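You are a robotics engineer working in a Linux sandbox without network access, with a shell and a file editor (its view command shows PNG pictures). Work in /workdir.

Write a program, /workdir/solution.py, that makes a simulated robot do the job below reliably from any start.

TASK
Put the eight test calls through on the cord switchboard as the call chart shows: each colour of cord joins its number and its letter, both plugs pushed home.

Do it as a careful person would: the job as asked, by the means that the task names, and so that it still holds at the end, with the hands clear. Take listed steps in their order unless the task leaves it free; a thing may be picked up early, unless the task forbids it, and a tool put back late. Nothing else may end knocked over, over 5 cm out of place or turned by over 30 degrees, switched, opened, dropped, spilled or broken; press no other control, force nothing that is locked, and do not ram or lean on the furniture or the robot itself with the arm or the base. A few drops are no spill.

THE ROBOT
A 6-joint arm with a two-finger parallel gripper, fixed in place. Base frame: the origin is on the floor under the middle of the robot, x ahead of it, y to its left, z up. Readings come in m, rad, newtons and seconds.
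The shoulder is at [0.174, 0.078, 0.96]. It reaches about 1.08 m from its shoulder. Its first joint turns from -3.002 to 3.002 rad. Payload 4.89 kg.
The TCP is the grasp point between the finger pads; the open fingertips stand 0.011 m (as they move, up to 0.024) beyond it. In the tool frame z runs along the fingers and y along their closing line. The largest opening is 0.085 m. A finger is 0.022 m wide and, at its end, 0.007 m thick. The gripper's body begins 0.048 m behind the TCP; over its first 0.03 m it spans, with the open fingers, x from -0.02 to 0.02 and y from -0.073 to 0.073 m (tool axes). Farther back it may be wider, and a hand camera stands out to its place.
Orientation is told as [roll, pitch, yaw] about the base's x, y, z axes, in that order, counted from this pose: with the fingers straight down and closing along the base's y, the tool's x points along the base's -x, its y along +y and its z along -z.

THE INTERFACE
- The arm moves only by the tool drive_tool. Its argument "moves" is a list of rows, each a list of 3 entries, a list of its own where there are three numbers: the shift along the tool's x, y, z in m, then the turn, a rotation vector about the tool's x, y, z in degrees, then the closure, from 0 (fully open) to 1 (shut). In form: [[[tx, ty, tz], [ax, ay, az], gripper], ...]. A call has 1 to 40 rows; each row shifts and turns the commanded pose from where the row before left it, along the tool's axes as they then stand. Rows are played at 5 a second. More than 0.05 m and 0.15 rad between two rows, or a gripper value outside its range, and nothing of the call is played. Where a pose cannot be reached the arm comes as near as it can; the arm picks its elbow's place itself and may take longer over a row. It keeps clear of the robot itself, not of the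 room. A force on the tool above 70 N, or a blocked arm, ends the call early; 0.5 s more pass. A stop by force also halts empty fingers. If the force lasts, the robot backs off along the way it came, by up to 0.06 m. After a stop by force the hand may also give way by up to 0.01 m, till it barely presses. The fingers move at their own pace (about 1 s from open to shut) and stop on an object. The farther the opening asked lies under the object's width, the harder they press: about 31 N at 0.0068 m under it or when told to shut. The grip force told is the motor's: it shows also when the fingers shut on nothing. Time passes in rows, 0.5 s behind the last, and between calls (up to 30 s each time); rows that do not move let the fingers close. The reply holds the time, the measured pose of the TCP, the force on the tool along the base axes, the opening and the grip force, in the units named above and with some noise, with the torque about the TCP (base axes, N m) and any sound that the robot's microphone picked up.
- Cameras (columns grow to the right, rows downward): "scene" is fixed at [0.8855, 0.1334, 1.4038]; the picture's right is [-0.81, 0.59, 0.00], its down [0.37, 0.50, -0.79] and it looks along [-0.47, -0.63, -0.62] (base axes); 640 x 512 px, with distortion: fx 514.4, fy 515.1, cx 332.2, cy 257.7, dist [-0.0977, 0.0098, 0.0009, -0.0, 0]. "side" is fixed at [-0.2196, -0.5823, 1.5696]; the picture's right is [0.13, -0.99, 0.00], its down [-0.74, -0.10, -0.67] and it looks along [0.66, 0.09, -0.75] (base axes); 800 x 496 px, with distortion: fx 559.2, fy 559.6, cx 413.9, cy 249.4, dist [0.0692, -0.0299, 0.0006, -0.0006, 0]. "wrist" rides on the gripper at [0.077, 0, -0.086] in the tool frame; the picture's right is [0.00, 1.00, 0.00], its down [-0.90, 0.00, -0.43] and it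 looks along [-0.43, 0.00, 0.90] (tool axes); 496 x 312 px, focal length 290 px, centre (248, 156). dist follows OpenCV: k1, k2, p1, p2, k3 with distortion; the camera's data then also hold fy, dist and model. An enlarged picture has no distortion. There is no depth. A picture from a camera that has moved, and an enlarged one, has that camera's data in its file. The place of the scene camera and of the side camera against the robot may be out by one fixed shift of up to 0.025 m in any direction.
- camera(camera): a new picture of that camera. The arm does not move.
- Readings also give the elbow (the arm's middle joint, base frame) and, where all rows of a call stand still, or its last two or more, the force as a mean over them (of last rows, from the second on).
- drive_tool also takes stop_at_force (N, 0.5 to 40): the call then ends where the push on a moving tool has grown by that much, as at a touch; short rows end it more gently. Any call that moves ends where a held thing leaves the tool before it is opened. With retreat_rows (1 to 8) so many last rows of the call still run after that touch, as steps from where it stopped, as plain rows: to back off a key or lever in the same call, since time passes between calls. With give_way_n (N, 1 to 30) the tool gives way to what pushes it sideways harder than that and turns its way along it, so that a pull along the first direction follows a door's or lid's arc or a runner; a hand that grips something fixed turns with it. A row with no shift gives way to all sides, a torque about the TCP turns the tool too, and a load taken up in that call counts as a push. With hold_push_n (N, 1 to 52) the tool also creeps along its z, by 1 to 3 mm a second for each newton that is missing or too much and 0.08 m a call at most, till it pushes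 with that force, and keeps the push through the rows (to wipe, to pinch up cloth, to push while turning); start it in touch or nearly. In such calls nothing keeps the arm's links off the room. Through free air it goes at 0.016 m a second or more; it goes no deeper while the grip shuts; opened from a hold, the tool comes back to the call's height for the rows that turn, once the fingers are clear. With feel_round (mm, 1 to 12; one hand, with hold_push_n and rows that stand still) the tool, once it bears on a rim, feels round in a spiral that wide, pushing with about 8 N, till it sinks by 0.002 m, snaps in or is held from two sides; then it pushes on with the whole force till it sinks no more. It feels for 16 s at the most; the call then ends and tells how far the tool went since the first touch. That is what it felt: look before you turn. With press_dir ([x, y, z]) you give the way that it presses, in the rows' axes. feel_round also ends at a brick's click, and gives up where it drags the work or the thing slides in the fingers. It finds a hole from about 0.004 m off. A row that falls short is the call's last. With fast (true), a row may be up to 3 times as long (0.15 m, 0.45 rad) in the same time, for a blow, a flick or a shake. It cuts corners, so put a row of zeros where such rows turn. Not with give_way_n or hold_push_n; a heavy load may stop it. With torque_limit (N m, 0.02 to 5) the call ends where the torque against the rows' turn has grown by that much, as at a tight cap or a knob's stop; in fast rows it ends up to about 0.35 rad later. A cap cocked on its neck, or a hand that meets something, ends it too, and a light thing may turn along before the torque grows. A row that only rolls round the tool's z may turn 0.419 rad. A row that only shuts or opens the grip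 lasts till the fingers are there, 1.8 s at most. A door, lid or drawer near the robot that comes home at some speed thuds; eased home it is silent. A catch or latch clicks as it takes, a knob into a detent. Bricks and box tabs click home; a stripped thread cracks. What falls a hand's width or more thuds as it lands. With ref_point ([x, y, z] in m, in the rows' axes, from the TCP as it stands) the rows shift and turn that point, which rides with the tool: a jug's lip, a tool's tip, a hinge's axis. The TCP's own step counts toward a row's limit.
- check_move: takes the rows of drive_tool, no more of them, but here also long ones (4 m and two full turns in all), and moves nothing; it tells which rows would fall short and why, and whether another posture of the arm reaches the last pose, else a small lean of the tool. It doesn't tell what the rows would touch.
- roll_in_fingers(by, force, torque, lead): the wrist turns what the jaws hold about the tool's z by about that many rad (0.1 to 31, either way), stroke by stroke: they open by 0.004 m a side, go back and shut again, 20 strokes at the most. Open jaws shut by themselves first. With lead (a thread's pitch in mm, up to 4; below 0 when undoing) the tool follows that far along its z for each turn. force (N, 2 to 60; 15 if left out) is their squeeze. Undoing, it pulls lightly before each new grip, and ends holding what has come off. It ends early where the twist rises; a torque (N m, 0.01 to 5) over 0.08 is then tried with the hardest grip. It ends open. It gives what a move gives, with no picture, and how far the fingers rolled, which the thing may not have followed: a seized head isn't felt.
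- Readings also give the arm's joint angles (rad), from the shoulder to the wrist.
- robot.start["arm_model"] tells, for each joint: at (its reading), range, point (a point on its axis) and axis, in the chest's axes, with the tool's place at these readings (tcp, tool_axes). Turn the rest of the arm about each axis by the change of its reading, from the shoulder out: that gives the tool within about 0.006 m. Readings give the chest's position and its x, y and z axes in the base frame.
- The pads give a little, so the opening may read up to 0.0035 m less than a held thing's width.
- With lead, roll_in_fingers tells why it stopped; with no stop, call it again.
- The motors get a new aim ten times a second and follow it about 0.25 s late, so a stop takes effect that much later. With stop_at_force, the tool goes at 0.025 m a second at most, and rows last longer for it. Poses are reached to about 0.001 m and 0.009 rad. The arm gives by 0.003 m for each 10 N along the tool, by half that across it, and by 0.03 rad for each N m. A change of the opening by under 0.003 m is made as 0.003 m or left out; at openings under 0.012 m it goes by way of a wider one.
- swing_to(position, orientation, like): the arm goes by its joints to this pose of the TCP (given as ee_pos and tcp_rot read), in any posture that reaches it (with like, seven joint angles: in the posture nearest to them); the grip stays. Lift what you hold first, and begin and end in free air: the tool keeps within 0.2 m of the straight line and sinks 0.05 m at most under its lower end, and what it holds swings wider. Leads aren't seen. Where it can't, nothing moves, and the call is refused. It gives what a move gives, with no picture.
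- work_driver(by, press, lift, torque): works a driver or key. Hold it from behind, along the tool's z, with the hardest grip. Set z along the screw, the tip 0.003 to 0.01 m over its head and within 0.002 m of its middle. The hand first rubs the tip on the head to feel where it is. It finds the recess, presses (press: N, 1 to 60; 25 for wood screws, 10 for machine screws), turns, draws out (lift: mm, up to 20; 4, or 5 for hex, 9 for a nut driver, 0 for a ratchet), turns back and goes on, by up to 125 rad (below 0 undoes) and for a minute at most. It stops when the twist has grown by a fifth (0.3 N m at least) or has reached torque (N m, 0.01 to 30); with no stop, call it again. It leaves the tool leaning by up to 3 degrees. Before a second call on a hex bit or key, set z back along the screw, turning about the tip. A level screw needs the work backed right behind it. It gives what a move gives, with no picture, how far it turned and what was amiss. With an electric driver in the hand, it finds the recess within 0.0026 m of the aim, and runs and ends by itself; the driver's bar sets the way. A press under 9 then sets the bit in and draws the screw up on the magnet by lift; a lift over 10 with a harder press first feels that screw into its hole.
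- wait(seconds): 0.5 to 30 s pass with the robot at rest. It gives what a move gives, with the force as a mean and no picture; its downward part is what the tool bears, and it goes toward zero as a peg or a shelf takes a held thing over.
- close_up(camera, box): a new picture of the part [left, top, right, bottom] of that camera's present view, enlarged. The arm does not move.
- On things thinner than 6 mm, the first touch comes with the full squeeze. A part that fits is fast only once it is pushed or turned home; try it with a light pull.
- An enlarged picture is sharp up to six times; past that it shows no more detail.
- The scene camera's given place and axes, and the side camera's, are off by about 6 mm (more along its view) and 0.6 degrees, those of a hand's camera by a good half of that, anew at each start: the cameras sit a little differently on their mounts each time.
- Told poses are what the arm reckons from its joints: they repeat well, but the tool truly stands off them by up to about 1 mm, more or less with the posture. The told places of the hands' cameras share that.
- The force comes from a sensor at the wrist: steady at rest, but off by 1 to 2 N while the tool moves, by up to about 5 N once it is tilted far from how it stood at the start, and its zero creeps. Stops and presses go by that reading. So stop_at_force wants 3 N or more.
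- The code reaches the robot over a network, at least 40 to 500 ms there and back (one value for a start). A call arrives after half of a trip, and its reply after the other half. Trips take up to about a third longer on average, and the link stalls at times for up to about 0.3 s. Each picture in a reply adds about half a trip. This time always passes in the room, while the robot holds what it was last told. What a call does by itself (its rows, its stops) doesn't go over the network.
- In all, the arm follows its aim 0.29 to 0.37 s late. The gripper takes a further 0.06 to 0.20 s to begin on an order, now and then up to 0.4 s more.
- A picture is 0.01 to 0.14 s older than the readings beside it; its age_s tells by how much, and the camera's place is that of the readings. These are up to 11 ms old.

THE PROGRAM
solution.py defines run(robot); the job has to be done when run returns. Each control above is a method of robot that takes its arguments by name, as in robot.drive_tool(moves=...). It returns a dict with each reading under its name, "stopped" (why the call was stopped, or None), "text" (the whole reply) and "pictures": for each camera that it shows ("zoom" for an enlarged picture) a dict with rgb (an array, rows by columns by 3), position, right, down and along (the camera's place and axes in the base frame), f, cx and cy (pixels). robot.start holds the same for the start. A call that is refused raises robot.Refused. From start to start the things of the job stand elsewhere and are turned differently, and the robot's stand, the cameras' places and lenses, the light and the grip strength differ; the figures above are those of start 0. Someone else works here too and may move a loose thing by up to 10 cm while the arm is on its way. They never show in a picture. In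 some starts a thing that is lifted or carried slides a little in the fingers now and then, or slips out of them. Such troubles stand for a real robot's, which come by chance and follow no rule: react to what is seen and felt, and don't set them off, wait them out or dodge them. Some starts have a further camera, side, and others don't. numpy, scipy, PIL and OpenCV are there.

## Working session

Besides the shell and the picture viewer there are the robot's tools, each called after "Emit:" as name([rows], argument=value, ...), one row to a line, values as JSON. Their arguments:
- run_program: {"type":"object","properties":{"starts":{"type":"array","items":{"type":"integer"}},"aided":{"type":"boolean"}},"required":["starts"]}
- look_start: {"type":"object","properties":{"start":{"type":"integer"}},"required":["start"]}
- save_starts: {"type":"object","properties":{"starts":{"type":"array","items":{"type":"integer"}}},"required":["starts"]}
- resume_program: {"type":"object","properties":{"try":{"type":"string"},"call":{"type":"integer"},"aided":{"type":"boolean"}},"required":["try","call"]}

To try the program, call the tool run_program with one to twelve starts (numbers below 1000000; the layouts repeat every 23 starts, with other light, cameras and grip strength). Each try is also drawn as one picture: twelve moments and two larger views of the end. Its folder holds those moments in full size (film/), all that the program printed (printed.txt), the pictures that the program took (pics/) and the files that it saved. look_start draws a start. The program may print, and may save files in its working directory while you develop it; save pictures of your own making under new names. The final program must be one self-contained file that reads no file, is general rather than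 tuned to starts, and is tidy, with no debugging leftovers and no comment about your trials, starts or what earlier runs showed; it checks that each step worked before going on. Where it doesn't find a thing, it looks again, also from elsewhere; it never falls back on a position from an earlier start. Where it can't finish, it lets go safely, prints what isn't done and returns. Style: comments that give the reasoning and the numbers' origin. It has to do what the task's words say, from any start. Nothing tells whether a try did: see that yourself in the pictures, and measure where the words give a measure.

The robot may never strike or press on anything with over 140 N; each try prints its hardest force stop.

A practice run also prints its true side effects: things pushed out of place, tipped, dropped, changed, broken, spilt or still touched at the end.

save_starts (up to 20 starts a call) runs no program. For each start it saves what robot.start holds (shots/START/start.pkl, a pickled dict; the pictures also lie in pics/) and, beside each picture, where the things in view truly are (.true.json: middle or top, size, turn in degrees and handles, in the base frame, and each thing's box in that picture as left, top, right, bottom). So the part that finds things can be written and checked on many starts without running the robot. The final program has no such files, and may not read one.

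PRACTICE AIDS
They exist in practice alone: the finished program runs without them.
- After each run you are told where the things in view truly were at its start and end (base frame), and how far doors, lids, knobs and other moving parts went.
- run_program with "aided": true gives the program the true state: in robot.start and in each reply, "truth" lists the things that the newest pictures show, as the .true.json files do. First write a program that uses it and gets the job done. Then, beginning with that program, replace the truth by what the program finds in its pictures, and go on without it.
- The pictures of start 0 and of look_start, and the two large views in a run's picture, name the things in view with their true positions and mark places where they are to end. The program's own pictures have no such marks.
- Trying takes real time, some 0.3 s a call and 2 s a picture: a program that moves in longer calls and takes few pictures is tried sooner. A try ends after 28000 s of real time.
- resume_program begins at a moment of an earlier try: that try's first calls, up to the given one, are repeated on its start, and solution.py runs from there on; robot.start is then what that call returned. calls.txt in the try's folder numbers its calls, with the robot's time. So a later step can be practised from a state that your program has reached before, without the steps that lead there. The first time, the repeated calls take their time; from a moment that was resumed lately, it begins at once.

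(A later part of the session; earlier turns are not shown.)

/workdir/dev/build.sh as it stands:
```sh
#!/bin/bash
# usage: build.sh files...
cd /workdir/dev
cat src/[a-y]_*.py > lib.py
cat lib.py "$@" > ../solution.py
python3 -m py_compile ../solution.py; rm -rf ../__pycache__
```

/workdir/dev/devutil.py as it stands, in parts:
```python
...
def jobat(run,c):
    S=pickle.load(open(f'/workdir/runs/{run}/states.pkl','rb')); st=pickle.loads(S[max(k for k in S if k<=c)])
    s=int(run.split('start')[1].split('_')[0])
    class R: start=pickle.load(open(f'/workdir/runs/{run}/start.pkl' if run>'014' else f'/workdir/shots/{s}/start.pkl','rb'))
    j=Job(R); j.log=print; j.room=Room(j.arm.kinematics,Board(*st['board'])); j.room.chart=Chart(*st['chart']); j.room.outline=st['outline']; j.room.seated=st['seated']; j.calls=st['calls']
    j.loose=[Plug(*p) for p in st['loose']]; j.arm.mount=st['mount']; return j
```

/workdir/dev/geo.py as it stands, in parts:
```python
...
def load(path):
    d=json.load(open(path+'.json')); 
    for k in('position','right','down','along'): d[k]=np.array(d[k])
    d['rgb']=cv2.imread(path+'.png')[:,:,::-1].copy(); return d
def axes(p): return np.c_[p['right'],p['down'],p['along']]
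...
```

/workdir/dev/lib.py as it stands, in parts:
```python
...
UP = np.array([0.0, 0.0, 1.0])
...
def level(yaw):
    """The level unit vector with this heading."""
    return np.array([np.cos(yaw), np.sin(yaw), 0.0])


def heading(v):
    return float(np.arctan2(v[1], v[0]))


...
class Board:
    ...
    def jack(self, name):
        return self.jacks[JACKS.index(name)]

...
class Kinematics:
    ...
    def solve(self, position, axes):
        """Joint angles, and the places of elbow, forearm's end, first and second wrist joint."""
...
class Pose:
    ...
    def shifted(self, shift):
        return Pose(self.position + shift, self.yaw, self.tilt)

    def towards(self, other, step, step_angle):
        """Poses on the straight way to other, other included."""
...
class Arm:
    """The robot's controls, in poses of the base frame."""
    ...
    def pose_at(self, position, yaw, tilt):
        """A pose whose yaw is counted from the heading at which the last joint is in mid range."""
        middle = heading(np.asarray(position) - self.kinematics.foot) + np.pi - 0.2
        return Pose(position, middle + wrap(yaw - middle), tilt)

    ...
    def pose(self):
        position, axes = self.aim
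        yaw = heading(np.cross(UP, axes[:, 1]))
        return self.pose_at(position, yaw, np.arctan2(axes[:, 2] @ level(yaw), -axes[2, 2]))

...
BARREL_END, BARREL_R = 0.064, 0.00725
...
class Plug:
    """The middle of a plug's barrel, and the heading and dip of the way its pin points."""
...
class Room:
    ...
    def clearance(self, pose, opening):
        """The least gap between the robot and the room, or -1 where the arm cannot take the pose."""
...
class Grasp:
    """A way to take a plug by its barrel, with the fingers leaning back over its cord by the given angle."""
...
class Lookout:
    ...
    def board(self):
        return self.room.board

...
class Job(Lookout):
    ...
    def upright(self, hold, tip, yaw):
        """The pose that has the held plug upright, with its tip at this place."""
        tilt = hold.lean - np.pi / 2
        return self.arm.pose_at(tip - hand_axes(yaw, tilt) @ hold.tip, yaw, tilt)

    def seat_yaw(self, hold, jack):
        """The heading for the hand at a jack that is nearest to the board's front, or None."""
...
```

```bash
cd /workdir/dev; cat src/h_job.py; cat order.py dbg.py
```

```text
HANG = 0.34
REACH = 0.25


class Job(Lookout):
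    """Plans and makes the moves."""

    def __init__(self, robot):
        super().__init__(robot)
        self.origin = None
        self.setbacks = {}

    # ---- planning

    def grasp_pose(self, grasp):
        return self.arm.pose_at(grasp.position, grasp.yaw, grasp.tilt)

    @staticmethod
    def before(pose):
        return pose.shifted(0.025 * UP - 0.015 * pose.axes[:, 2])

    def workable(self, grasp):
        """The opening with which this grasp can be made, or None."""
        pose = self.grasp_pose(grasp)
        others = [other for other in self.loose if other is not grasp.plug and np.linalg.norm(other.middle - grasp.plug.middle) < 0.15]
        for opening in grasp.openings:
            hand = pose.position + hand_points(opening) @ pose.axes.T
            if (self.room.clearance(pose, opening) > 0.003 and all(plug_distance(hand, other).min() > 0.001 for other in others)
                    and self.room.way_clear([self.before(pose), pose], opening, 0.002) and self.room.climb(self.before(pose), CRUISE, opening)):
                return opening
        return None

    def upright(self, hold, tip, yaw):
        """The pose that has the held plug upright, with its tip at this place."""
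        tilt = hold.lean - np.pi / 2
        return self.arm.pose_at(tip - hand_axes(yaw, tilt) @ hold.tip, yaw, tilt)

    def seat_yaw(self, hold, jack):
        """The heading for the hand at a jack that is nearest to the board's front, or None."""
        for swing in (0, 15, -15, 30, -30, 45, -45, 60, -60, 80, -80):
            yaw = self.front + np.radians(swing)
            home = self.upright(hold, self.board.jack(jack) - PIN_LENGTH * UP, yaw)
            if self.room.clearance(home, 0.024) > 0.003 and self.room.climb(home.shifted(0.05 * UP), CRUISE, HELD):
                return yaw
        return None

    def direct_grasp(self, plugs, jack):
        """The best (grasp, opening) from which one of the plugs can go straight into the jack."""
        leans = (55, 60, 50) if jack.isdigit() else (45, 55, 35, 28)
        for skew in (0, 8, -8, 15, -15):
            for lean in np.radians(leans):
                for plug in plugs:
                    grasp = Grasp(plug, lean, self.board.table, np.radians(skew))
                    opening = self.workable(grasp)
                    if opening and self.seat_yaw(grasp.hold, jack) is not None:
                        return grasp, opening
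        return None

    def any_grasp(self, plugs):
        for by_sleeve, skews in ((False, (0, 12, -12, 25, -25)), (True, (0, 12, -12)), (False, (35, -35))):
            for skew in np.radians(skews):
                for lean in np.radians((20, -20, 35, -35, 8, -8, 50, -50)):
                    for plug in plugs:
                        grasp = Grasp(plug, lean, self.board.table, skew, by_sleeve)
                        opening = self.workable(grasp)
                        if opening:
                            return grasp, opening
        return None

    @staticmethod
    def elbow_room(plug, others):
        """The least gap between a lying plug and other loose plugs with their cords."""
        line = plug.at(np.linspace(0, 0.09, 7))
        return min([np.linalg.norm(line[:, None] - other.at(np.linspace(0, 0.24, 17)), axis=-1).min() for other in others], default=1)

    def handy(self, plug, lean):
        """The share of places near this one at which a plug could be taken with that lean."""
        astray = [Plug(plug.pose + [*(0.02 * level(way)), 0, 0]) for way in np.arange(4) * np.pi / 2 + self.board.yaw]
        return np.mean([self.room.clearance(self.grasp_pose(Grasp(other, lean, self.board.table)), WIDE) > 0.003 for other in astray])

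    def landing(self, colour, jack):
        """Where the far plug of a cord is best laid down, with its tail towards the jack."""
        options, others = [], [plug for plug in self.loose if plug.colour != colour]
        end = self.board.yaw + (0 if self.board.local(self.board.jack(jack))[0] > 0 else np.pi)
        for swing in np.radians(np.arange(-48, 49, 4)):
            middle = self.board.jack(jack) + (REACH - BARREL_MIDDLE) * level(end + swing)
            plug = Plug([*middle[:2], self.board.table + BARREL_R, end + swing, 0], colour)
            merit = (np.clip(self.room.inland(plug.tip) / 0.12, 0, 1) * min(self.room.distance(plug.middle) / 0.08, 1)
                     * min(0.5 + self.elbow_room(plug, others) / 0.08, 1) * (0.7 + 0.3 * self.handy(plug, np.radians(35))))
            options.append((merit - 0.1 * abs(swing), plug))
        return max(options, key=lambda option: option[0])[1]

    # ---- handling

    def carry(self, *poses, step=0.025):
        width, way = self.arm.width, [self.arm.pose]
        for pose in poses:
            way += way[-1].towards(pose, step, 0.12)
        if not self.arm.move(*[self.room.in_reach(pose) if pose.position[2] > self.board.table + 0.18 else pose for pose in way[1:]]):
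            raise Setback("the plug left the fingers or the arm was stopped")
        if self.arm.width < width - 0.002:
            raise Setback("the plug slid in the fingers")

    def pick(self, grasp, opening):
        arm, plug = self.arm, grasp.plug
        arm.opening = max(opening, NARROW)
        self.travel(self.before(self.grasp_pose(grasp)))
        arm.settle(arm.pose)
        view = arm.zoom(plug.at(np.array([-0.015, 0.085])))
        seen = fit_plug([view], plug, on_a_level(0.0025, 0.05))
        self.log("pregrasp", (seen.middle - plug.middle) * 1000, "%.1f q %.2f" % (np.degrees(seen.yaw - plug.yaw), seen.quality))
        if seen.quality < 0.35:
            raise Setback("the plug is no longer where it was")
        if opening < NARROW:
            arm.grip(opening)
        for raised in (0, 0.0032):
            grasp = Grasp(seen, grasp.lean, self.board.table + raised, grasp.skew, grasp.by_sleeve)
            pose = self.grasp_pose(grasp)
            arm.move(pose.shifted(0.016 * UP), step=0.02)
            idle = arm.force
            arm.move(pose, step=0.004, stop_at_force=8)
            off = arm.position - pose.position
            if off[2] > 0.003:
                arm.move(self.before(pose))
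                raise Setback("the fingers came down on something")
            width = arm.grip(0)
            self.log("grip", off * 1000, width, arm.reading["gripper_force"], arm.force - idle)
            if grasp.widths[0] < width < grasp.widths[1]:
                self.origin = pose
                return grasp.hold
            arm.grip(opening)
            arm.move(self.before(pose))
            if not 0 < width - grasp.widths[1] < 0.005:
                break
        raise Setback("the fingers did not close on the barrel alone")

    def lay_down(self, pose):
        self.origin = None
        self.arm.move(self.before(pose), pose.shifted(0.015 * UP), step=0.02)
        self.arm.move(pose.shifted(0.001 * UP), step=0.005, stop_at_force=8)
        self.arm.grip(NARROW)
        self.arm.move(self.before(self.arm.pose))

    def let_go(self):
        """Put what is still in the fingers back where it came from."""
        if self.origin and self.arm.width > 0.002:
            self.travel(self.before(self.origin), 0.2)
            self.lay_down(self.origin)
        self.origin = None
        self.arm.grip(WIDE)

    def see_hold(self, hold, jack):
        arm = self.arm
        pose = Pose(arm.position, arm.pose.yaw, arm.pose.tilt)
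        guess = hold.plug(pose)
        view = arm.zoom(np.vstack([guess.at(np.array([-0.015, 0.075])), around(self.board.jack(jack), 0.012)]))
        ahead, aside = level(pose.yaw), level(pose.yaw + np.pi / 2)
        spread = np.array([[*(0.004 * UP), 0, 0], [*(0.0005 * aside), 0, 0]])
        seen = fit_plug([view], guess, spread.T)
        ring = ring_centre(view, self.board.jack(jack), 0.003)
        shift = seen.tip - hold.plug(pose).tip
        self.log("hand", self.board.axes.T @ shift * 1000, "q %.2f" % seen.quality, "ring",
                 None if ring is None else self.board.axes.T @ (view.on_level(ring, self.board.top)[0] - self.board.jack(jack)) * 1000)

    def enter(self, hold, jack, yaw):
        """Get the pin into the jack; return the pose at which its tip is level with the board."""
        arm = self.arm
        arm.settle(self.upright(hold, self.board.jack(jack) + 0.015 * UP, yaw))
        self.see_hold(hold, jack)
        for shift in (0, 0.0035, -0.0035, 0.007, -0.007):
            mouth = self.upright(hold, self.board.jack(jack) + shift * level(yaw), yaw)
            if shift:
                arm.move(arm.pose.shifted(0.008 * UP), step=0.01)
                arm.settle(mouth.shifted(0.008 * UP))
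            if arm.width < HELD - 0.003:
                break
            idle = arm.force
            went = arm.move(mouth.shifted(-0.011 * UP), step=0.005, stop_at_force=10)
            sunk = mouth.position[2] - arm.position[2]
            self.log("enter" if not shift else "TAP %.1f" % (shift * 1000), round(sunk * 1000, 1), self.board.axes.T @ (arm.force - idle), went)
            if sunk > 0.007:
                return mouth
        arm.move(arm.pose.shifted(0.06 * UP))
        raise Setback("the pin does not find the jack")

    def seat(self, hold, jack, yaw):
        arm = self.arm
        mouth = self.enter(hold, jack, yaw)
        idle = arm.force
        arm.move(mouth.shifted(-(PIN_LENGTH + 0.016) * UP), step=0.005, stop_at_force=35)
        clicked = "snap" in str(arm.reading.get("heard"))
        self.log("push", round((mouth.position[2] - arm.position[2]) * 1000, 1), self.board.axes.T @ (arm.force - idle), arm.reading.get("heard"), arm.width)
        arm.move(mouth.shifted((arm.position[2] - mouth.position[2]) * UP))
        arm.grip(0.024)
        self.origin = None
        self.room.seated[jack] = hold.colour
        if not clicked or self.always_press:
            self.press_home(jack, arm.pose)
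        arm.move(arm.pose.shifted(-0.09 * arm.pose.axes[:, 2]), step=0.02)

    def press_home(self, jack, pose):
        """Push on the barrel's shoulder with the fingertips, which lie round the cord without pinching it."""
        arm = self.arm
        shoulder = self.board.jack(jack) + (BARREL_END - PIN_LENGTH) * UP
        home = Pose(shoulder - pose.axes @ (PAD_CORNER * [-1, 1, 1]), pose.yaw, pose.tilt)
        arm.settle(home.shifted(0.016 * UP))
        arm.grip(0.0085)
        idle = arm.force
        arm.move(home.shifted(-0.025 * UP), step=0.005, stop_at_force=40)
        self.log("press", self.board.axes.T @ (arm.position - home.position) * 1000, self.board.axes.T @ (arm.force - idle), arm.reading.get("heard"), arm.width)
        arm.move(home.shifted(0.008 * UP))
        arm.grip(0.024)

    def first_plug(self, grasp, opening, jack):
        landing = self.landing(grasp.plug.colour, jack)
        hold = self.pick(grasp, opening)
        yaw = self.seat_yaw(hold, jack) or self.seat_yaw(grasp.hold, jack)

        def over(point, height):
            return self.upright(hold, np.append(point[:2], self.board.table + height), yaw)

        source, hole = grasp.plug.at(0.08), self.board.jack(jack)
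        start = landing.tip + 0.03 * level(yaw)
        way = [*self.lift(), over(source, HANG)]
        crossed = np.linspace(source, start, 20)
        if self.room.distance(crossed).min() < 0.04:
            way += [over(source, HANG + 0.17), over(start, HANG + 0.17)]
        self.log("landing", self.board.local(landing.tip), "cross", len(way) > 4)
        self.carry(*way, over(start, HANG))
        self.arm.rest(1.5)
        height = 0.16 if self.room.seated else 0.10
        self.carry(over(start, 0.28), over(0.75 * start + 0.25 * hole, 0.19), over(0.3 * start + 0.7 * hole, height), over(hole, height), step=0.02)
        self.loose = [plug for plug in self.loose if plug.colour != landing.colour] + [landing]
        self.seat(hold, jack, yaw)

    def lift(self, height=0.22):
        here = self.arm.pose
        return (self.room.climb(here, height, HELD) or [here, self.before(here), self.room.aloft(here, height)])[1:]

    def second_plug(self, grasp, opening, jack):
        hold = self.pick(grasp, opening)
        yaw = self.seat_yaw(hold, jack) or self.seat_yaw(grasp.hold, jack)
        hover = self.upright(hold, self.board.jack(jack) + 0.13 * UP, yaw)
        self.carry(*self.lift(), hover)
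        self.seat(hold, jack, yaw)
        self.loose = [plug for plug in self.loose if plug.colour != hold.colour]

    def fetch(self, grasp, opening, jack):
        """Lay a plug that cannot be taken straight to its jack where it can be."""
        plug, options = grasp.plug, []
        others = [other for other in self.loose if other is not plug]
        tether = [self.board.jack(name) for name in self.calls[plug.colour] if name in self.room.seated]
        for x in np.arange(-0.42, 0.43, 0.02):
            for y in np.arange(-0.2, 0.11, 0.02):
                for swing in (0, 0.35, -0.35, 0.7, -0.7):
                    moved = Plug([*self.on_table(x, y), plug.yaw + swing, 0], plug.colour)
                    cost = np.linalg.norm(moved.middle - plug.middle) + 0.07 * abs(swing)
                    if cost < 0.3 and all(np.linalg.norm(moved.at(PLUG_LENGTH) - hole) < 0.28 for hole in tether):
                        options.append((cost + max(0, 0.045 - self.elbow_room(moved, others)) * 5, len(options), moved))
        lean = np.radians(55 if jack.isdigit() else 35)
        for _, _, moved in sorted(options):
            if self.room.inland(moved.middle) < 0.06 or self.room.distance(moved.tip) < 0.04:
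                continue
            # The cord is springy and turns the plug part of the way back.
            sprung = Plug([*moved.middle, (moved.yaw + plug.yaw) / 2, 0])
            down = self.grasp_pose(Grasp(moved, grasp.lean, self.board.table, 0, grasp.by_sleeve))
            if self.handy(moved, lean) == 1 and self.handy(sprung, lean) > 0.7 and self.room.clearance(down, WIDE) > 0.004:
                break
        else:
            raise Setback("no free place on the table")
        self.log("fetch to", self.board.local(moved.tip), round(np.degrees(wrap(moved.yaw - self.board.yaw))))
        self.pick(grasp, opening)
        height = 0.13 if self.room.distance(np.linspace(plug.middle, moved.middle, 10)).min() < 0.04 else 0.06
        self.carry(*self.lift(height), self.room.aloft(down, height))
        self.lay_down(down)
        self.loose = others + [moved]

    def step(self, colour):
        """Bring this colour's call one step further."""
        jack = self.open_jacks(colour)[0]
        known = sorted((plug.middle for plug in self.loose if plug.colour == colour), key=lambda spot: self.board.local(spot)[1])
        if known and np.linalg.norm(known[0] - known[-1]) > 0.1:
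            known = known[self.setbacks.get(colour, 0) % 2:][:1]
        plugs = self.locate(colour, np.append(np.mean(known, axis=0)[:2], self.board.table + BARREL_R)) if known else []
        self.log("located", colour, [(self.board.local(p.tip).round(3).tolist(), round(np.degrees(wrap(p.yaw - self.board.yaw))), round(np.degrees(p.dip))) for p in plugs])
        if not plugs:
            self.survey()
            raise Setback(f"no loose {colour} plug in sight")
        plugs.sort(key=lambda plug: self.board.local(plug.middle)[1])
        direct = self.direct_grasp(plugs, jack)
        if direct:
            self.log("direct", jack, np.degrees([direct[0].lean, direct[0].skew]), direct[1])
            (self.first_plug if len(self.open_jacks(colour)) == 2 else self.second_plug)(*direct, jack)
            return
        other = self.any_grasp(plugs[::-1])
        if other is None:
            raise Setback(f"no way to take hold of a {colour} plug")
        self.log("fetch", np.degrees([other[0].lean, other[0].skew]), other[1], "SLEEVE" * other[0].by_sleeve)
        self.fetch(*other, jack)

    def urgency(self, colour):
        """Sorts the cords: begun ones first, then those that lie on top, on their jack's side, and nearest the middle."""
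        place = self.board.local(self.board.jack(self.calls[colour][0]))[0]
        sides = [self.board.local(plug.middle)[0] for plug in self.loose if plug.colour == colour]
        return (self.setbacks.get(colour, 0) // 4, len(self.open_jacks(colour)), not sides, colour not in self.free,
                place * sum(sides) < 0, abs(place))

    def connect(self):
        current = None
        for _ in range(60):
            pending = [colour for colour in self.calls if self.open_jacks(colour) and self.setbacks.get(colour, 0) < self.patience]
            if not pending:
                return
            try:
                if current not in pending or self.setbacks.get(current, 0) % 4 == 3:
                    self.survey()
                    current = min(pending, key=self.urgency)
                self.step(current)
            except Setback as setback:
                self.log("SETBACK", current, setback)
                self.film(self.board.centre, 0.45)
                self.setbacks[current] = self.setbacks.get(current, 0) + 1
                self.let_go()
FILM=True; PRESS=False; PATIENCE=6

import pickle, time, traceback
np.set_printoptions(precision=2,suppress=True,linewidth=200)
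LOG=open('log.txt','w'); CALLS=[0]; SETB=[]
def _log(self,*a):
    print('[%d t%.0f]'%(CALLS[0],self.arm.reading['t']),*[x.round(2).tolist() if isinstance(x,np.ndarray) else x for x in a],file=LOG,flush=True)
    if a[0]=='SETBACK': SETB.append('%s:%s'%(str(a[1])[:3],str(a[2])[:24]))
    if self.room and self.room.chart:
        STATES[CALLS[0]]=pickle.dumps(dict(board=self.board.pose,mount=self.arm.mount,chart=(*self.room.chart.foot,self.room.chart.yaw),outline=self.room.outline,seated=self.room.seated,calls=self.calls,loose=[(p.pose,p.colour) for p in self.loose]))
STATES={}
Lookout.log=_log
def _film(self,X,half=0.25):
    if FILM:
        self.arm.zoom(np.vstack([around(X,half),X+UP*half*0.6,X-UP*half*0.4]),'scene')
Lookout.film=_film
class Counting:
    def __init__(s,r): s.r=r; s.start=r.start; s.Refused=r.Refused; s.pics={}
    def __getattr__(s,n):
        f=getattr(s.r,n)
        def g(**k):
            CALLS[0]+=1; out=f(**k)
            if n in('camera','close_up'): print('   pic',CALLS[0],k['camera'],file=PICS,flush=True)
            if n=='drive_tool':
                st=out['stopped'] and 'as much as was asked' not in out['stopped']
                if st or 'out of reach' in out['text'] or out.get('heard') not in (None,'snap',['snap']) or np.linalg.norm(out['wrist_force'])>13 and 'stop_at_force' not in k:
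                    print('   call',CALLS[0],str(out['stopped'])[:90],'REACH' if 'out of reach' in out['text'] else '',out.get('heard'),out['wrist_force'],out['width'],file=LOG,flush=True)
            return out
        return g
PICS=open('piclist.txt','w')
def run(robot):
    pickle.dump({k:v for k,v in robot.start.items() if k!='truth'},open('start.pkl','wb'))
    job=Job(Counting(robot)); job.always_press=PRESS; job.patience=PATIENCE
    try:
        job.find_things()
        job.read_calls()
        pickle.dump((job.board.pose,job.arm.mount,job.room.chart.foot,job.room.chart.yaw),open('state.pkl','wb'))
        job.connect()
        job.arm.opening=FULL_OPENING
        for side in (-1,1):
            c=job.board.centre+side*0.08*job.board.axes[:,0]+0.01*UP
            for sw in (-0.35,0.35):
                job.view_from(c,0.3,-UP-job.board.axes[:,1]+sw*job.board.axes[:,0],[0]); job.arm.zoom(job.rectangle(c,(0.08,0.06)))
        job.log('end')
    except Exception: traceback.print_exc(limit=-3)
    finally:
        pickle.dump(STATES,open('states.pkl','wb'))
        print(len(job.room.seated),'seated t%.0f'%job.arm.reading['t'],SETB)
```

```bash
cd /workdir/dev; cat devutil.py tr.sh pm.py; ls /workdir /workdir/* | head -100
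```

```text
import pickle, numpy as np, cv2, json, glob
from lib import *
def mkview(t):
    rgb,told,focal,centre=t[:4]
    v=View(dict(rgb=rgb,position=told[0],right=told[1][:,0],down=told[1][:,1],along=told[1][:,2],f=focal[0],fy=focal[1],cx=centre[0]+.5,cy=centre[1]+.5))
    return v
def loadpic(path):
    d=json.load(open(path+'.json')); d['rgb']=cv2.imread(path+'.png')[:,:,::-1].copy(); return View(d)
def tile(ims,cols):
    H=max(i.shape[0] for i in ims); W=max(i.shape[1] for i in ims)
    rows=(len(ims)+cols-1)//cols
    out=np.zeros((H*rows,W*cols,3),np.uint8)
    for k,i in enumerate(ims):
        out[(k//cols)*H:(k//cols)*H+i.shape[0],(k%cols)*W:(k%cols)*W+i.shape[1]]=np.clip(i,0,255)
    return out
def save(name,ims,cols): cv2.imwrite(name,tile(ims,cols)[:,:,::-1])
np.set_printoptions(precision=4,suppress=True,linewidth=160)
S11=(1,3,4,5,6,9,11,12,16,18,19,21)
def load11(s):
    V,pose,mount=pickle.load(open(f'../runs/011_start{s}/views.pkl','rb'))
    return [mkview(v).remount(mount) for v in V],Board(*pose),mount
def truth(s):
    out={}
    for f in glob.glob(f'../shots/{s}/pics/*.true.json'):
        for t in json.load(open(f))['things']:
            if 'plug' in t['name']: out[(t['name'].split()[0],tuple(t['centre']))]=t
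    return [(k[0],t) for k,t in out.items()]
def runstate(run):
    pose,mount,foot,yaw=pickle.load(open(f'../runs/{run}/state.pkl','rb')); return Board(*pose),mount
def runpic(run,n,mount):
    f=glob.glob(f'../runs/{run}/pics/{n:03d}_*.png')[0][:-4]
    return loadpic(f).remount(mount)
def picmap(run):
    fs=[f[:-4] for f in sorted(glob.glob(f'/workdir/runs/{run}/pics/*.png'),key=lambda f:int(f.split('/')[-1].split('_')[0])) if '/000_' not in f]
    cs=[int(l.split()[1]) for l in open(f'/workdir/runs/{run}/piclist.txt')]
    assert len(fs)==len(cs),(len(fs),len(cs))
    return dict(zip(cs,fs))
def callpic(run,c):
    m=picmap(run); k=max(x for x in m if x<=c); return loadpic(m[k]).remount(runstate(run)[1]) if 1 else None
def jobat(run,c):
    S=pickle.load(open(f'/workdir/runs/{run}/states.pkl','rb')); st=pickle.loads(S[max(k for k in S if k<=c)])
    s=int(run.split('start')[1].split('_')[0])
    class R: start=pickle.load(open(f'/workdir/runs/{run}/start.pkl' if run>'014' else f'/workdir/shots/{s}/start.pkl','rb'))
    j=Job(R); j.log=print; j.room=Room(j.arm.kinematics,Board(*st['board'])); j.room.chart=Chart(*st['chart']); j.room.outline=st['outline']; j.room.seated=st['seated']; j.calls=st['calls']
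    j.loose=[Plug(*p) for p in st['loose']]; j.arm.mount=st['mount']; return j
#!/bin/bash
# trouble lines with context
for r in "$@"; do echo "== $r"; grep -v "raise\|pregrasp" /workdir/runs/$r/log.txt | grep -B${B:-3} -A${A:-0} "SETBACK\|call \|TAP" | cut -c1-165; done
from devutil import *
import sys
# pm.py cols width run:call,call ...
ims=[]
for a in sys.argv[3:]:
    run,cs=a.split(':'); m=picmap(run)
    for c in cs.split(','):
        k=max(x for x in m if x<=int(c)); im=cv2.imread(m[k]+'.png')[:,:,::-1]; w=int(sys.argv[2])
        im=cv2.resize(im,(w,int(im.shape[0]*w/im.shape[1])),interpolation=cv2.INTER_AREA)
        cv2.putText(im,run.split('start')[1]+':%d'%k,(3,14),0,0.5,(255,255,0),1); ims.append(im)
save('m0.png',ims,int(sys.argv[1]))
/workdir/solution.py

/workdir:
dev
pics
runs
shots
solution.py
start0

/workdir/dev:
build.sh
dbg.py
devutil.py
exp1.py
exp2.py
exp3.py
exp4.py
exp5.py
expcommon.py
geo.py
lib.py
m0.png
m1.png
m2.png
m4.png
montage.py
old
order.py
pm.py
src
t1.py
t10.py
t11.py
t12.py
t13.py
t14.py
t15.py
t16.py
t17.py
t18.py
t2.py
t3.py
t4.py
t5.py
t6.py
t7.py
t8.py
t9.py
tr.sh

/workdir/pics:

/workdir/runs:
003_start0
004_start0
005_start0
005_start4
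006_start0
007_start0
008_start0
009_start0
010_start0
010_start10
011_start1
011_start11
011_start12
011_start16
011_start18
011_start19
011_start21
011_start3
011_start4
011_start5
011_start6
011_start9
012_start0
012_start1
012_start2
012_start9
013_start1
013_start18
013_start9
014_start26
014_start27
014_start28
014_start29
014_start30
014_start31
014_start33
014_start34
014_start35
014_start36
014_start39
014_start48

/workdir/shots:
0
1
10
```

```bash
cd /workdir/dev; tail -30 ../runs/014_start36/log.txt | cut -c1-220; sed -n 75,95p ../runs/014_start36/calls.txt | cut -c1-400; ls ../runs/014_start36
```

```text
[213 t325] SETBACK orange the arm was stopped on its way
   call 216 None REACH None [-0.4, 1.7, -0.4] 0.0852
[216 t329] SETBACK orange the arm was stopped on its way
   call 219 None REACH None [-0.3, 1.3, -0.1] 0.0849
[219 t333] SETBACK orange the arm was stopped on its way
   call 222 None REACH None [-0.4, 1.6, -0.2] 0.0852
[222 t337] SETBACK orange the arm was stopped on its way
   call 225 None REACH None [-0.3, 1.8, -0.2] 0.0852
[225 t341] SETBACK orange the arm was stopped on its way
   call 228 None REACH None [-0.2, 1.3, -0.3] 0.0852
[228 t345] SETBACK orange the arm was stopped on its way
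   call 231 None REACH None [-0.2, 1.7, -0.3] 0.0852
[231 t349] SETBACK orange the arm was stopped on its way
   call 234 None REACH None [-0.2, 1.7, -0.3] 0.0852
[234 t353] SETBACK orange the arm was stopped on its way
   call 237 None REACH None [-0.4, 1.7, -0.2] 0.0852
[237 t357] SETBACK orange the arm was stopped on its way
   call 240 None REACH None [-0.2, 1.7, -0.2] 0.0849
[240 t362] SETBACK orange the arm was stopped on its way
   call 243 None REACH None [0.0, 1.7, -0.3] 0.0852
[243 t366] SETBACK orange the arm was stopped on its way
   call 246 None REACH None [-0.1, 1.3, -0.4] 0.0852
[246 t370] SETBACK orange the arm was stopped on its way
   call 249 None REACH None [0.0, 1.6, -0.5] 0.0852
[249 t374] SETBACK orange the arm was stopped on its way
   call 252 None REACH None [-0.2, 1.7, 0.0] 0.0852
[252 t378] SETBACK orange the arm was stopped on its way
   call 255 None REACH None [-0.1, 1.7, -0.1] 0.0831
[255 t382] SETBACK orange the arm was stopped on its way
   call 258 None REACH None [-0.4, 1.5, 0.0] 0.0852
75 139.1 s drive_tool
76 140.3 s wait
77 141.6 s drive_tool
78 141.9 s close_up
79 144.1 s drive_tool
80 146.6 s drive_tool
81 147.7 s drive_tool
82 149.2 s drive_tool
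83 150.9 s drive_tool
84 152.6 s drive_tool
85 152.8 s close_up
86 154.9 s drive_tool
87 156.6 s drive_tool
88 156.9 s close_up
89 158.9 s drive_tool
90 160.6 s drive_tool
91 160.8 s close_up
92 162.8 s drive_tool
93 164.6 s drive_tool
94 164.9 s close_up
95 166.8 s drive_tool
calls.txt
film
film.png
log.txt
piclist.txt
pics
printed.txt
solution.py
start.pkl
state.pkl
states.pkl
```

```bash
cd /workdir/dev; grep -n -B6 -A4 REACH ../runs/014_start31/log.txt | cut -c1-200 | head -40;  grep -n -B6 -A4 REACH ../runs/014_start27/log.txt | cut -c1-200 | head -40; python3 -c "
import pickle
s=pickle.load(open('../runs/014_start36/start.pkl','rb')); print(s['arm_model']); print(s['text'])"
```

```text
203-[552 t1090] direct H [35.0, 0.0] 0.03
204-[557 t1099] pregrasp [0.92, 0.21, 0.0] -0.4 q 0.91
205-[560 t1104] grip [0.15, -0.28, 0.41] 0.0147 42.6 [0.0, 0.4, -0.4]
206-[565 t1114] hand [-0.57, 0.0, 0.22] q 0.40 ring [0.25, -0.24, 0.0]
207-[566 t1116] enter 9.8 [3.06, 2.43, 3.1] True
208-[567 t1119] push 31.8 [3.69, 2.75, 30.4] snap 0.0147
209:   call 570 None REACH None [2.2, 0.8, -1.9] 0.0244
210:   call 571 None REACH None [2.0, 0.6, -1.9] 0.0851
41-[141 t295] direct H [35.0, 0.0] 0.03
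42-[146 t306] pregrasp [0.31, 0.23, 0.0] -0.2 q 0.91
43-[149 t311] grip [-0.22, 0.13, 0.07] 0.0148 39.6 [0.1, -0.4, 0.6]
44-[154 t323] hand [0.82, -0.0, -1.23] q 0.00 ring [0.02, -0.06, 0.0]
45-[155 t326] enter 10.3 [0.2, 0.1, 3.1] True
46-[156 t328] push 35.3 [1.1, -1.35, 27.7] snap 0.0144
47:   call 159 None REACH None [6.3, 0.9, 2.8] 0.0239
48-[171 t363] survey red0.52 red0.49 yel0.59 yel0.55 gre0.56 gre0.55 ora0.55 pur0.47 pur0.45 covered {'yellow', 'orange', 'green'}
49-[175 t370]   raise 0.86 0.78 z 0.9 dip 0.3
50-[175 t370]   raise 0.81 0.76 z -0.0 dip 1.1
51-[175 t370] located purple [([0.211, 0.05, -0.053], -157, 0), ([0.225, 0.009, -0.053], -133, 0)]
--
57-[193 t410]   raise 0.80 0.79 z -0.1 dip 2.4
58-[193 t410] located purple [([0.204, 0.061, -0.053], -178, 0), ([0.239, -0.056, -0.053], -147, 0)]
59-[193 t410] direct 7 [55.0, 0.0] 0.03
60-[198 t422] pregrasp [-0.04, -0.04, 0.0] -0.8 q 0.85
61-[201 t428] grip [-0.48, 0.43, 0.46] 0.0148 39.7 [0.0, -0.1, 0.2]
62-[201 t428] landing [-0.35, -0.04, -0.05] cross True
63:   call 203 None REACH None [4.2, 0.2, 1.8] 0.0148
64-[203 t443] SETBACK purple the plug left the fingers or the arm was stopped
65:   call 205 None REACH None [4.6, 0.3, 1.7] 0.0148
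{'at': [-1.68808, 0.10053, 0.0, 1.75091, 1.85267, 1.57097, -1.68773], 'range': [[-2.96706, 2.96706], [-1.65806, 1.95477], [0.0, 0.0], [0.03491, 2.86234], [-1.15192, 4.76475], [-2.96706, 2.96706], [-3.05433, 3.05433]], 'point': [[0.06, 0.0, 0.0], [0.1971, -0.0161, 0.0], [0.1971, -0.0161, 0.0], [0.062, -0.0432, 0.4229], [0.0179, -0.4173, 0.3142], [0.144, -0.4321, 0.3142], [0.1323, -0.5316, 0.2143]], 'axis': [[0.0, 0.0, 1.0], [0.9931, -0.117, 0.0], [0.0, 0.0, 0.0], [0.9931, -0.117, 0.0], [-0.9931, 0.117, 0.0], [0.117, 0.9931, -0.0011], [-0.0003, -0.0011, -1.0]], 'slides': [False, False, False, False, False, False, False], 'tcp': [0.1322, -0.5317, 0.0723], 'tool_axes': [[-1.0, 0.0004, 0.0003], [0.0004, 1.0, -0.0011], [-0.0003, -0.0011, -1.0]]}
t: 0.0
ee_pos: [0.1324, -0.5318, 1.0323]
tcp_rot: [-0.002, 0.0, 0.0]
wrist_force: [0.0, 0.0, 0.0]
moment: [0.0, 0.0, 0.0]
width: 0.0852
gripper_force: 0.0
joint angles: [-1.688, 0.101, 0.0, 1.751, 1.854, 1.571, -1.688]
elbow: [0.0622, -0.043, 1.3831]
chest position: [0.0, 0.0, 0.9602]
chest axes: [[1.0, 0.0, 0.0], [0.0, 1.0, 0.0], [0.0, 0.0, 1.0]]
```

```bash
cd /workdir/dev; head -40 ../runs/014_start36/log.txt | cut -c1-220; cat ../runs/014_start36/printed.txt | cut -c1-300 | head -20
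```

```text
[14 t21] board [0.3268, -0.5405, 0.8004, 0.9571] [0.33, 1.55, 4.88, -5.25, -5.09, 1.22] err 0.11 [16, 10, 11, 14, 11, 10]
[19 t31] chart 0.62 weakest 0.96 red1C blu2A yel3F gre4B whi5H ora6D pur7E bla8G
[37 t56] survey red0.67 red0.60 blu0.77 blu0.75 yel0.71 yel0.68 gre0.62 gre0.62 whi0.72 whi0.70 ora0.75 ora0.72 pur0.79 pur0.73 bla0.50 bla0.50 covered {'green', 'purple'}
[41 t64]   raise 0.86 0.86 z 0.1 dip 0.5
[41 t64]   raise 0.85 0.85 z -0.1 dip 0.6
[41 t64] located orange [([-0.212, -0.038, -0.053], -7, 0), ([-0.207, 0.005, -0.053], -7, 0)]
[41 t64] direct 6 [50.0, -8.0] 0.023
[46 t76] pregrasp [0.28, 0.58, 0.0] -0.0 q 0.92
[49 t82] grip [0.3, 0.59, -0.33] 0.0144 39.9 [0.2, -0.3, -0.3]
[49 t82] landing [-0.31, -0.02, -0.05] cross False
[56 t100] hand [0.56, 0.0, 0.01] q 0.84 ring [0.39, -0.08, 0.0]
[57 t103] enter 10.4 [-0.29, -0.45, 2.6] True
[58 t105] push 33.7 [4.35, 0.25, 27.3] snap 0.0144
[65 t117]   raise 0.88 0.89 z 0.1 dip 0.9
[65 t117] located orange [([-0.306, -0.006, -0.053], 154, 0)]
[65 t117] direct D [35.0, 0.0] 0.03
[70 t126] pregrasp [0.3, 0.41, 0.0] -0.0 q 0.95
[73 t132] grip [0.07, -0.5, 0.45] 0.0147 39.4 [0.1, -0.4, 0.6]
[78 t142] hand [0.15, 0.0, 0.38] q 0.90 ring [0.26, -0.39, 0.0]
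[79 t144] enter 10.8 [0.23, -0.33, 2.8] True
[80 t147] push 37.6 [-1.35, 0.52, 20.7] snap 0.0147
   call 83 None REACH None [-0.7, 1.2, -0.1] 0.0243
   call 84 None REACH None [-0.6, 2.2, -0.3] 0.0852
[84 t153] SETBACK orange the arm was stopped on its way
   call 87 None REACH None [-0.6, 1.9, -0.6] 0.0849
[87 t157] SETBACK orange the arm was stopped on its way
   call 90 None REACH None [-0.9, 1.7, -0.6] 0.0852
[90 t161] SETBACK orange the arm was stopped on its way
   call 93 None REACH None [-0.4, 2.1, -0.4] 0.0852
[93 t165] SETBACK orange the arm was stopped on its way
   call 96 None REACH None [-0.8, 1.6, -0.3] 0.0852
[96 t169] SETBACK orange the arm was stopped on its way
   call 99 None REACH None [-0.7, 1.8, -0.7] 0.0852
[99 t173] SETBACK orange the arm was stopped on its way
   call 102 None REACH None [-0.6, 2.0, -0.4] 0.0852
[102 t177] SETBACK orange the arm was stopped on its way
   call 105 None REACH None [-0.7, 1.8, -0.2] 0.0849
[105 t181] SETBACK orange the arm was stopped on its way
   call 108 None REACH None [-0.5, 1.8, -0.2] 0.0852
[108 t185] SETBACK orange the arm was stopped on its way
Traceback (most recent call last):
  File "solution.py", line 1398, in run
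    job.view_from(c,0.3,-UP-job.board.axes[:,1]+sw*job.board.axes[:,0],[0]); job.arm.zoom(job.rectangle(c,(0.08,0.06)))
    ~~~~~~~~~~~~~^^^^^^^^^^^^^^^^^^^^^^^^^^^^^^^^^^^^^^^^^^^^^^^^^^^^^^^^^^
  File "solution.py", line 936, in view_from
    return self.travel(pose)
           ~~~~~~~~~~~^^^^^^
  File "solution.py", line 924, in travel
    raise Setback("the arm was stopped on its way")
<run_path>.Setback: the arm was stopped on its way
2 seated t386 ['ora:the arm was stopped on i', 'ora:the arm was stopped on i', 'ora:the arm was stopped on i', 'ora:the arm was stopped on i', 'ora:the arm was stopped on i', 'ora:the arm was stopped on i', 'ora:the arm was stopped on i', 'ora:the arm was stopped on i', 'ora:the arm was stopped on i
```

View /workdir/runs/014_start36/film.png

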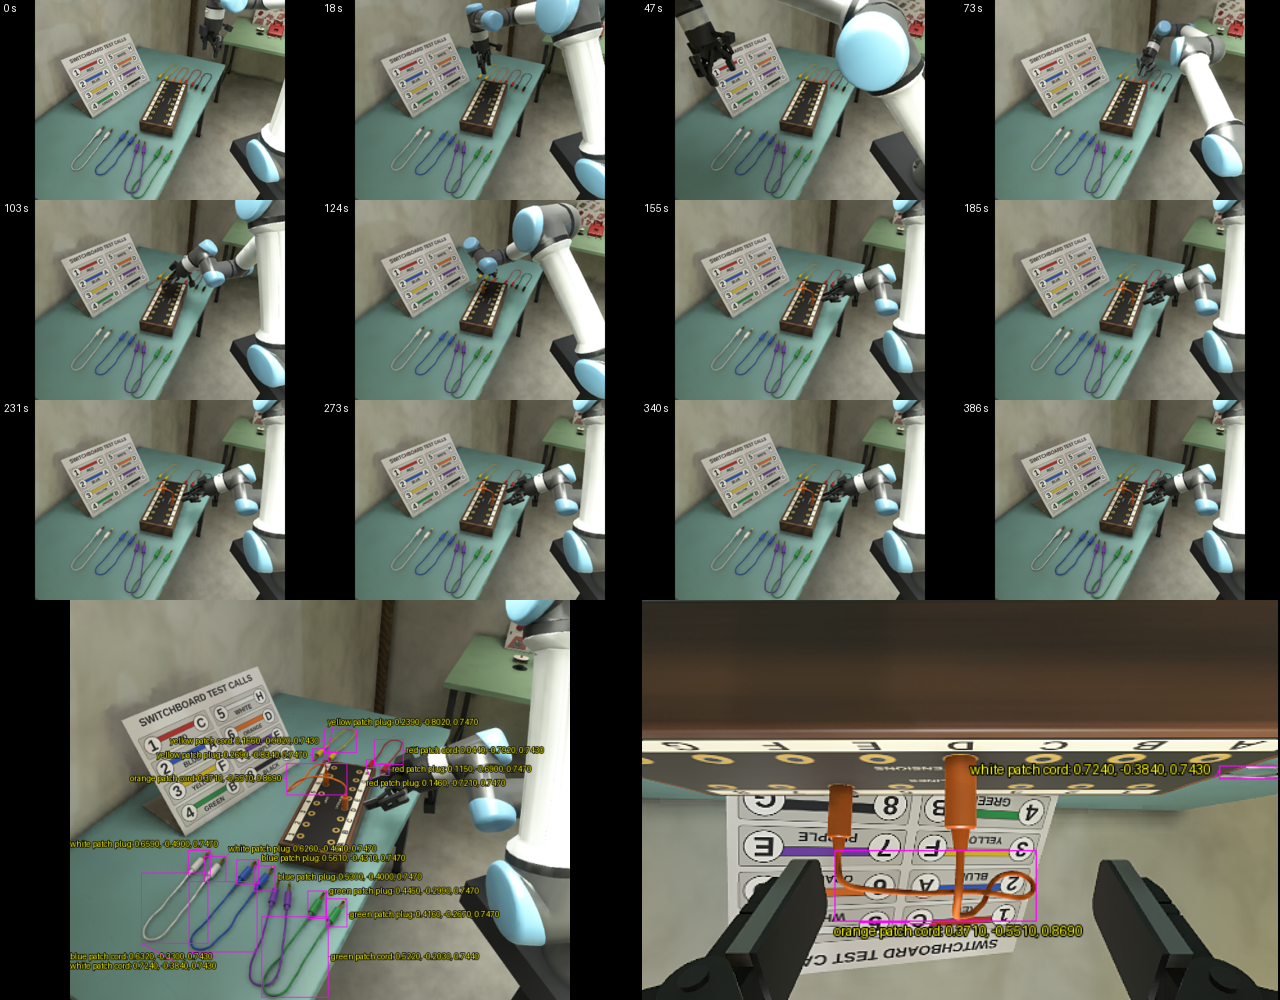

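```bash
cd /workdir/dev; cat > exp6.py <<'EOF'

import pickle
np.set_printoptions(precision=3,suppress=True,linewidth=200)
def run(robot):
    print(robot.start['text'][:900]); print(list(robot.start))
    r=robot.check_move(moves=[[[0,0,-0.09],[0,0,0],0.7]]); print({k:v for k,v in r.items()})
    r=robot.drive_tool(moves=[[[0,0,-0.018],[0,0,0],0.7]]*5); print(r['text'])
    r=robot.check_move(moves=[[[0.05,0,-0.05],[0,0,0],0.7]]); print(r['text'])
    r=robot.check_move(moves=[[[0.0,0,0.05],[0,0,0],0.7]]); print(r['text'])
EOF
./build.sh exp6.py; cat > t19.py <<'EOF'
from devutil import *
j=jobat('014_start36',80)
hold=Grasp(Plug([0,0,j.board.table+BARREL_R,0,0]),np.radians(35),j.board.table).hold
yaw=j.seat_yaw(hold,'D'); p=j.upright(hold,j.board.jack('D')-0.036*UP,yaw)
for b in (0,0.03,0.06,0.09):
    q=p.shifted(-b*p.axes[:,2]); print(b,j.arm.kinematics.solve(q.position,q.axes)[0],j.room.clearance(q,0.024))
EOF
python3 t19.py
```

```text
0 [-1.7401  0.6263  2.4478  3.6246  0.7383 -0.878 ] 0.003777409796383968
0.03 [-1.8042  0.5329  2.5114  3.5318  0.7065 -0.9621] 0.02098470288691534
0.06 [-1.8735  0.4231  2.5684  3.4036  0.6764 -1.06  ] 0.04214383353806695
0.09 [-1.9483  0.293   2.6157  3.2312  0.6495 -1.1735] 0.06975810984532026
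```

Emit:
resume_program(try="014_start36", call=82, aided=true)

```text
start 36: the program ran to its end; ended at 152 s after 4 calls; force stops 0; side effects: none; picture: runs/015_start36/film.png
truly, at the start (base frame, m): red patch cord middle [0.044, -0.792, 0.743]; red patch plug middle [0.115, -0.69, 0.747], turned -45.0 degrees; red patch plug middle [0.146, -0.721, 0.747], turned 135.0 degrees; blue patch cord middle [0.632, -0.33, 0.743]; blue patch plug middle [0.53, -0.4, 0.747], turned 135.0 degrees; blue patch plug middle [0.561, -0.431, 0.747], turned 135.0 degrees; yellow patch cord middle [0.166, -0.902, 0.743]; yellow patch plug middle [0.239, -0.802, 0.747], turned 134.0 degrees; yellow patch plug middle [0.269, -0.834, 0.747], turned -46.0 degrees; green patch cord middle [0.522, -0.203, 0.744]; green patch plug middle [0.416, -0.267, 0.747], turned 130.0 degrees; green patch plug middle [0.445, -0.299, 0.747], turned 134.0 degrees; white patch cord middle [0.724, -0.384, 0.743]; white patch plug middle [0.626, -0.461, 0.747], turned -42.0 degrees; white patch plug middle [0.659, -0.49, 0.747], turned 138.0 degrees; orange patch cord middle [0.113, -0.838, 0.743]
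truly, at the end (base frame, m): red patch cord middle [0.044, -0.792, 0.743]; red patch plug middle [0.115, -0.69, 0.747], turned -45.0 degrees; red patch plug middle [0.146, -0.721, 0.747], turned 135.0 degrees; blue patch cord middle [0.632, -0.33, 0.743]; blue patch plug middle [0.53, -0.4, 0.747], turned 135.0 degrees; blue patch plug middle [0.561, -0.431, 0.747], turned 135.0 degrees; yellow patch cord middle [0.166, -0.902, 0.743]; yellow patch plug middle [0.239, -0.802, 0.747], turned 134.0 degrees; yellow patch plug middle [0.269, -0.834, 0.747], turned -46.0 degrees; green patch cord middle [0.522, -0.203, 0.744]; green patch plug middle [0.416, -0.267, 0.747], turned 130.0 degrees; green patch plug middle [0.445, -0.299, 0.747], turned 134.0 degrees; white patch cord middle [0.724, -0.384, 0.743]; white patch plug middle [0.626, -0.461, 0.747], turned -42.0 degrees; white patch plug middle [0.659, -0.49, 0.747], turned 138.0 degrees; orange patch cord middle [0.371, -0.551, 0.869]
op_z': [0.74, 0.755]}, {'name': 'yellow patch cord', 'centre': [0.166, -0.902, 0.743], 'corners': [[0.122, -0.964, 0.742], [0.244, -0.858, 0.747], [0.214, -0.826, 0.747], [0.101, -0.943, 0.742]], 'top_z': 0.747}, {'name': 'yellow patch plug', 'centre': [0.239, -0.802, 0.747], 'size': [0.015, 0.014, 0.074], 'yaw': 134.0, 'tilt': 90, 'foot_top_z': [0.74, 0.755]}, {'name': 'yellow patch plug', 'centre': [0.269, -0.834, 0.747], 'size': [0.015, 0.014, 0.074], 'yaw': -46.0, 'tilt': 90, 'foot_top_z': [0.74, 0.755]}, {'name': 'green patch cord', 'centre': [0.522, -0.203, 0.744], 'corners': [[0.47, -0.275, 0.747], [0.586, -0.164, 0.747], [0.568, -0.142, 0.743], [0.443, -0.245, 0.747]], 'top_z': 0.747}, {'name': 'green patch plug', 'centre': [0.416, -0.267, 0.747], 'size': [0.015, 0.014, 0.074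], 'yaw': 130.0, 'tilt': 90, 'foot_top_z': [0.738, 0.756]}, {'name': 'green patch plug', 'centre': [0.445, -0.299, 0.747], 'size': [0.015, 0.014, 0.074], 'yaw': 134.0, 'tilt': 90, 'foot_top_z': [0.738, 0.756]}, {'name': 'white patch cord', 'centre': [0.724, -0.384, 0.743], 'corners': [[0.65, -0.435, 0.747], [0.683, -0.464, 0.747], [0.783, -0.339, 0.742], [0.763, -0.319, 0.742]], 'top_z': 0.747}, {'name': 'white patch plug', 'centre': [0.626, -0.461, 0.747], 'size': [0.015, 0.014, 0.074], 'yaw': -42.0, 'tilt': 90, 'foot_top_z': [0.74, 0.755]}, {'name': 'white patch plug', 'centre': [0.659, -0.49, 0.747], 'size': [0.015, 0.014, 0.074], 'yaw': 138.0, 'tilt': 90, 'foot_top_z': [0.74, 0.755]}, {'name': 'orange patch cord', 'centre': [0.371, -0.551, 0.869], 'corners': [[0.321, -0.609, 0.842], [0.435, -0.542, 0.859], [0.436, -0.525, 0.869], [0.309, -0.504, 0.842]], 'top_z': 0.882}], 'pictures': {}}
t: 151.2
ee_pos: [0.256, -0.4662, 0.8568]
tcp_rot: [-0.002, -0.963, -0.612]
wrist_force: [-0.6, 1.5, -0.1]
moment: [-0.22, -0.08, -0.12]
width: 0.0243
gripper_force: 0.1
joint angles: [-1.864, 0.452, 0.0, 2.562, 3.442, 0.677, -1.044]
elbow: [0.0129, -0.18, 1.342]
out of reach, approached as far as the arm can: row 4 (row 4: the arm would meet the robot's body; short by 0.017 m and 0.0 rad)
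joints allow a turn about the tool's z of: [4.014, -1.92]
chest position: [0.0, 0.0, 0.9602]
chest axes: [[1.0, 0.0, 0.0], [0.0, 1.0, 0.0], [0.0, 0.0, 1.0]]
would fall short: row 1 (row 1: the arm would meet the robot's body; short by 0.071 m and 0.0 rad; no clear posture reaches the last pose from here; it does with the tool turned by [0.035, 0.419, -0.297] rad about the base axes)
every row is in reach
```

```bash
cd /workdir/dev; cat > exp6.py <<'EOF'

import pickle
def run(robot):
    arm=Arm(robot); rnd=np.random.default_rng(1); out=[]
    K=arm.kinematics; mid=heading(arm.position-K.foot)
    while len(out)<500:
        az=mid+rnd.uniform(-0.9,0.9); z=rnd.uniform(0.76,1.30); yaw=az+np.pi+rnd.uniform(-2.2,2.2); tilt=np.radians(rnd.uniform(-65,50))
        p=np.append((K.foot+0.66*level(az))[:2],z)
        P=arm.pose_at(p,yaw,tilt); s=K.solve(P.position,P.axes)
        if s is None or s[0][2]<0.5 or np.sin(s[0][4])<0.3 or abs(s[0][5])>2.8: continue
        way=[arm.pose]+arm.pose.towards(P,0.2,0.5)
        n=len(way)-1
        way+=[P.shifted(-d*level(az)) for d in np.arange(0.02,0.5,0.02)]
        rows=[]
        for a,b in zip(way,way[1:]):
            rows.append([(a.axes.T@(b.position-a.position)).tolist(),Rotation.from_matrix(a.axes.T@b.axes).as_rotvec(degrees=True).tolist(),0.5])
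        try: t=robot.check_move(moves=rows[:40])['text']
        except robot.Refused as e: t='refused '+str(e)
        out.append((n,[(w.position,w.yaw,w.tilt) for w in way],t))
    pickle.dump((out,{k:v for k,v in robot.start.items() if k not in('truth','pictures')}),open('body.pkl','wb'))
    print(out[0][2][:300])
EOF
./build.sh exp6.py
```

```text
(no output)
```

Emit:
run_program(starts=[36], aided=true)

```text
start 36: the program ran to its end; ended at 144 s after 500 calls; force stops 0; side effects: none; picture: runs/016_start36/film.png
truly, at the start (base frame, m): red patch cord middle [0.044, -0.792, 0.743]; red patch plug middle [0.115, -0.69, 0.747], turned -45.0 degrees; red patch plug middle [0.146, -0.721, 0.747], turned 135.0 degrees; blue patch cord middle [0.632, -0.33, 0.743]; blue patch plug middle [0.53, -0.4, 0.747], turned 135.0 degrees; blue patch plug middle [0.561, -0.431, 0.747], turned 135.0 degrees; yellow patch cord middle [0.166, -0.902, 0.743]; yellow patch plug middle [0.239, -0.802, 0.747], turned 134.0 degrees; yellow patch plug middle [0.269, -0.834, 0.747], turned -46.0 degrees; green patch cord middle [0.522, -0.203, 0.744]; green patch plug middle [0.416, -0.267, 0.747], turned 130.0 degrees; green patch plug middle [0.445, -0.299, 0.747], turned 134.0 degrees; white patch cord middle [0.724, -0.384, 0.743]; white patch plug middle [0.626, -0.461, 0.747], turned -42.0 degrees; white patch plug middle [0.659, -0.49, 0.747], turned 138.0 degrees; orange patch cord middle [0.113, -0.838, 0.743]
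truly, at the end (base frame, m): red patch cord middle [0.044, -0.792, 0.743]; red patch plug middle [0.115, -0.69, 0.747], turned -45.0 degrees; red patch plug middle [0.146, -0.721, 0.747], turned 135.0 degrees; blue patch cord middle [0.632, -0.33, 0.743]; blue patch plug middle [0.53, -0.4, 0.747], turned 135.0 degrees; blue patch plug middle [0.561, -0.431, 0.747], turned 135.0 degrees; yellow patch cord middle [0.166, -0.902, 0.743]; yellow patch plug middle [0.239, -0.802, 0.747], turned 134.0 degrees; yellow patch plug middle [0.269, -0.834, 0.747], turned -46.0 degrees; green patch cord middle [0.522, -0.203, 0.744]; green patch plug middle [0.416, -0.267, 0.747], turned 130.0 degrees; green patch plug middle [0.445, -0.299, 0.747], turned 134.0 degrees; white patch cord middle [0.724, -0.384, 0.743]; white patch plug middle [0.626, -0.461, 0.747], turned -42.0 degrees; white patch plug middle [0.659, -0.49, 0.747], turned 138.0 degrees; orange patch cord middle [0.113, -0.838, 0.743]
would fall short: row 10, 11, 12, 13, 14, 15, 16, 17, 18, 19, 20, 21, 22, 23, 24, 25, 26, 27, 28, 29, 30, 31 (row 10: the arm would meet the robot's body; short by 0.009 m and 0.0 rad; no clear posture reaches the last pose from here)
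```

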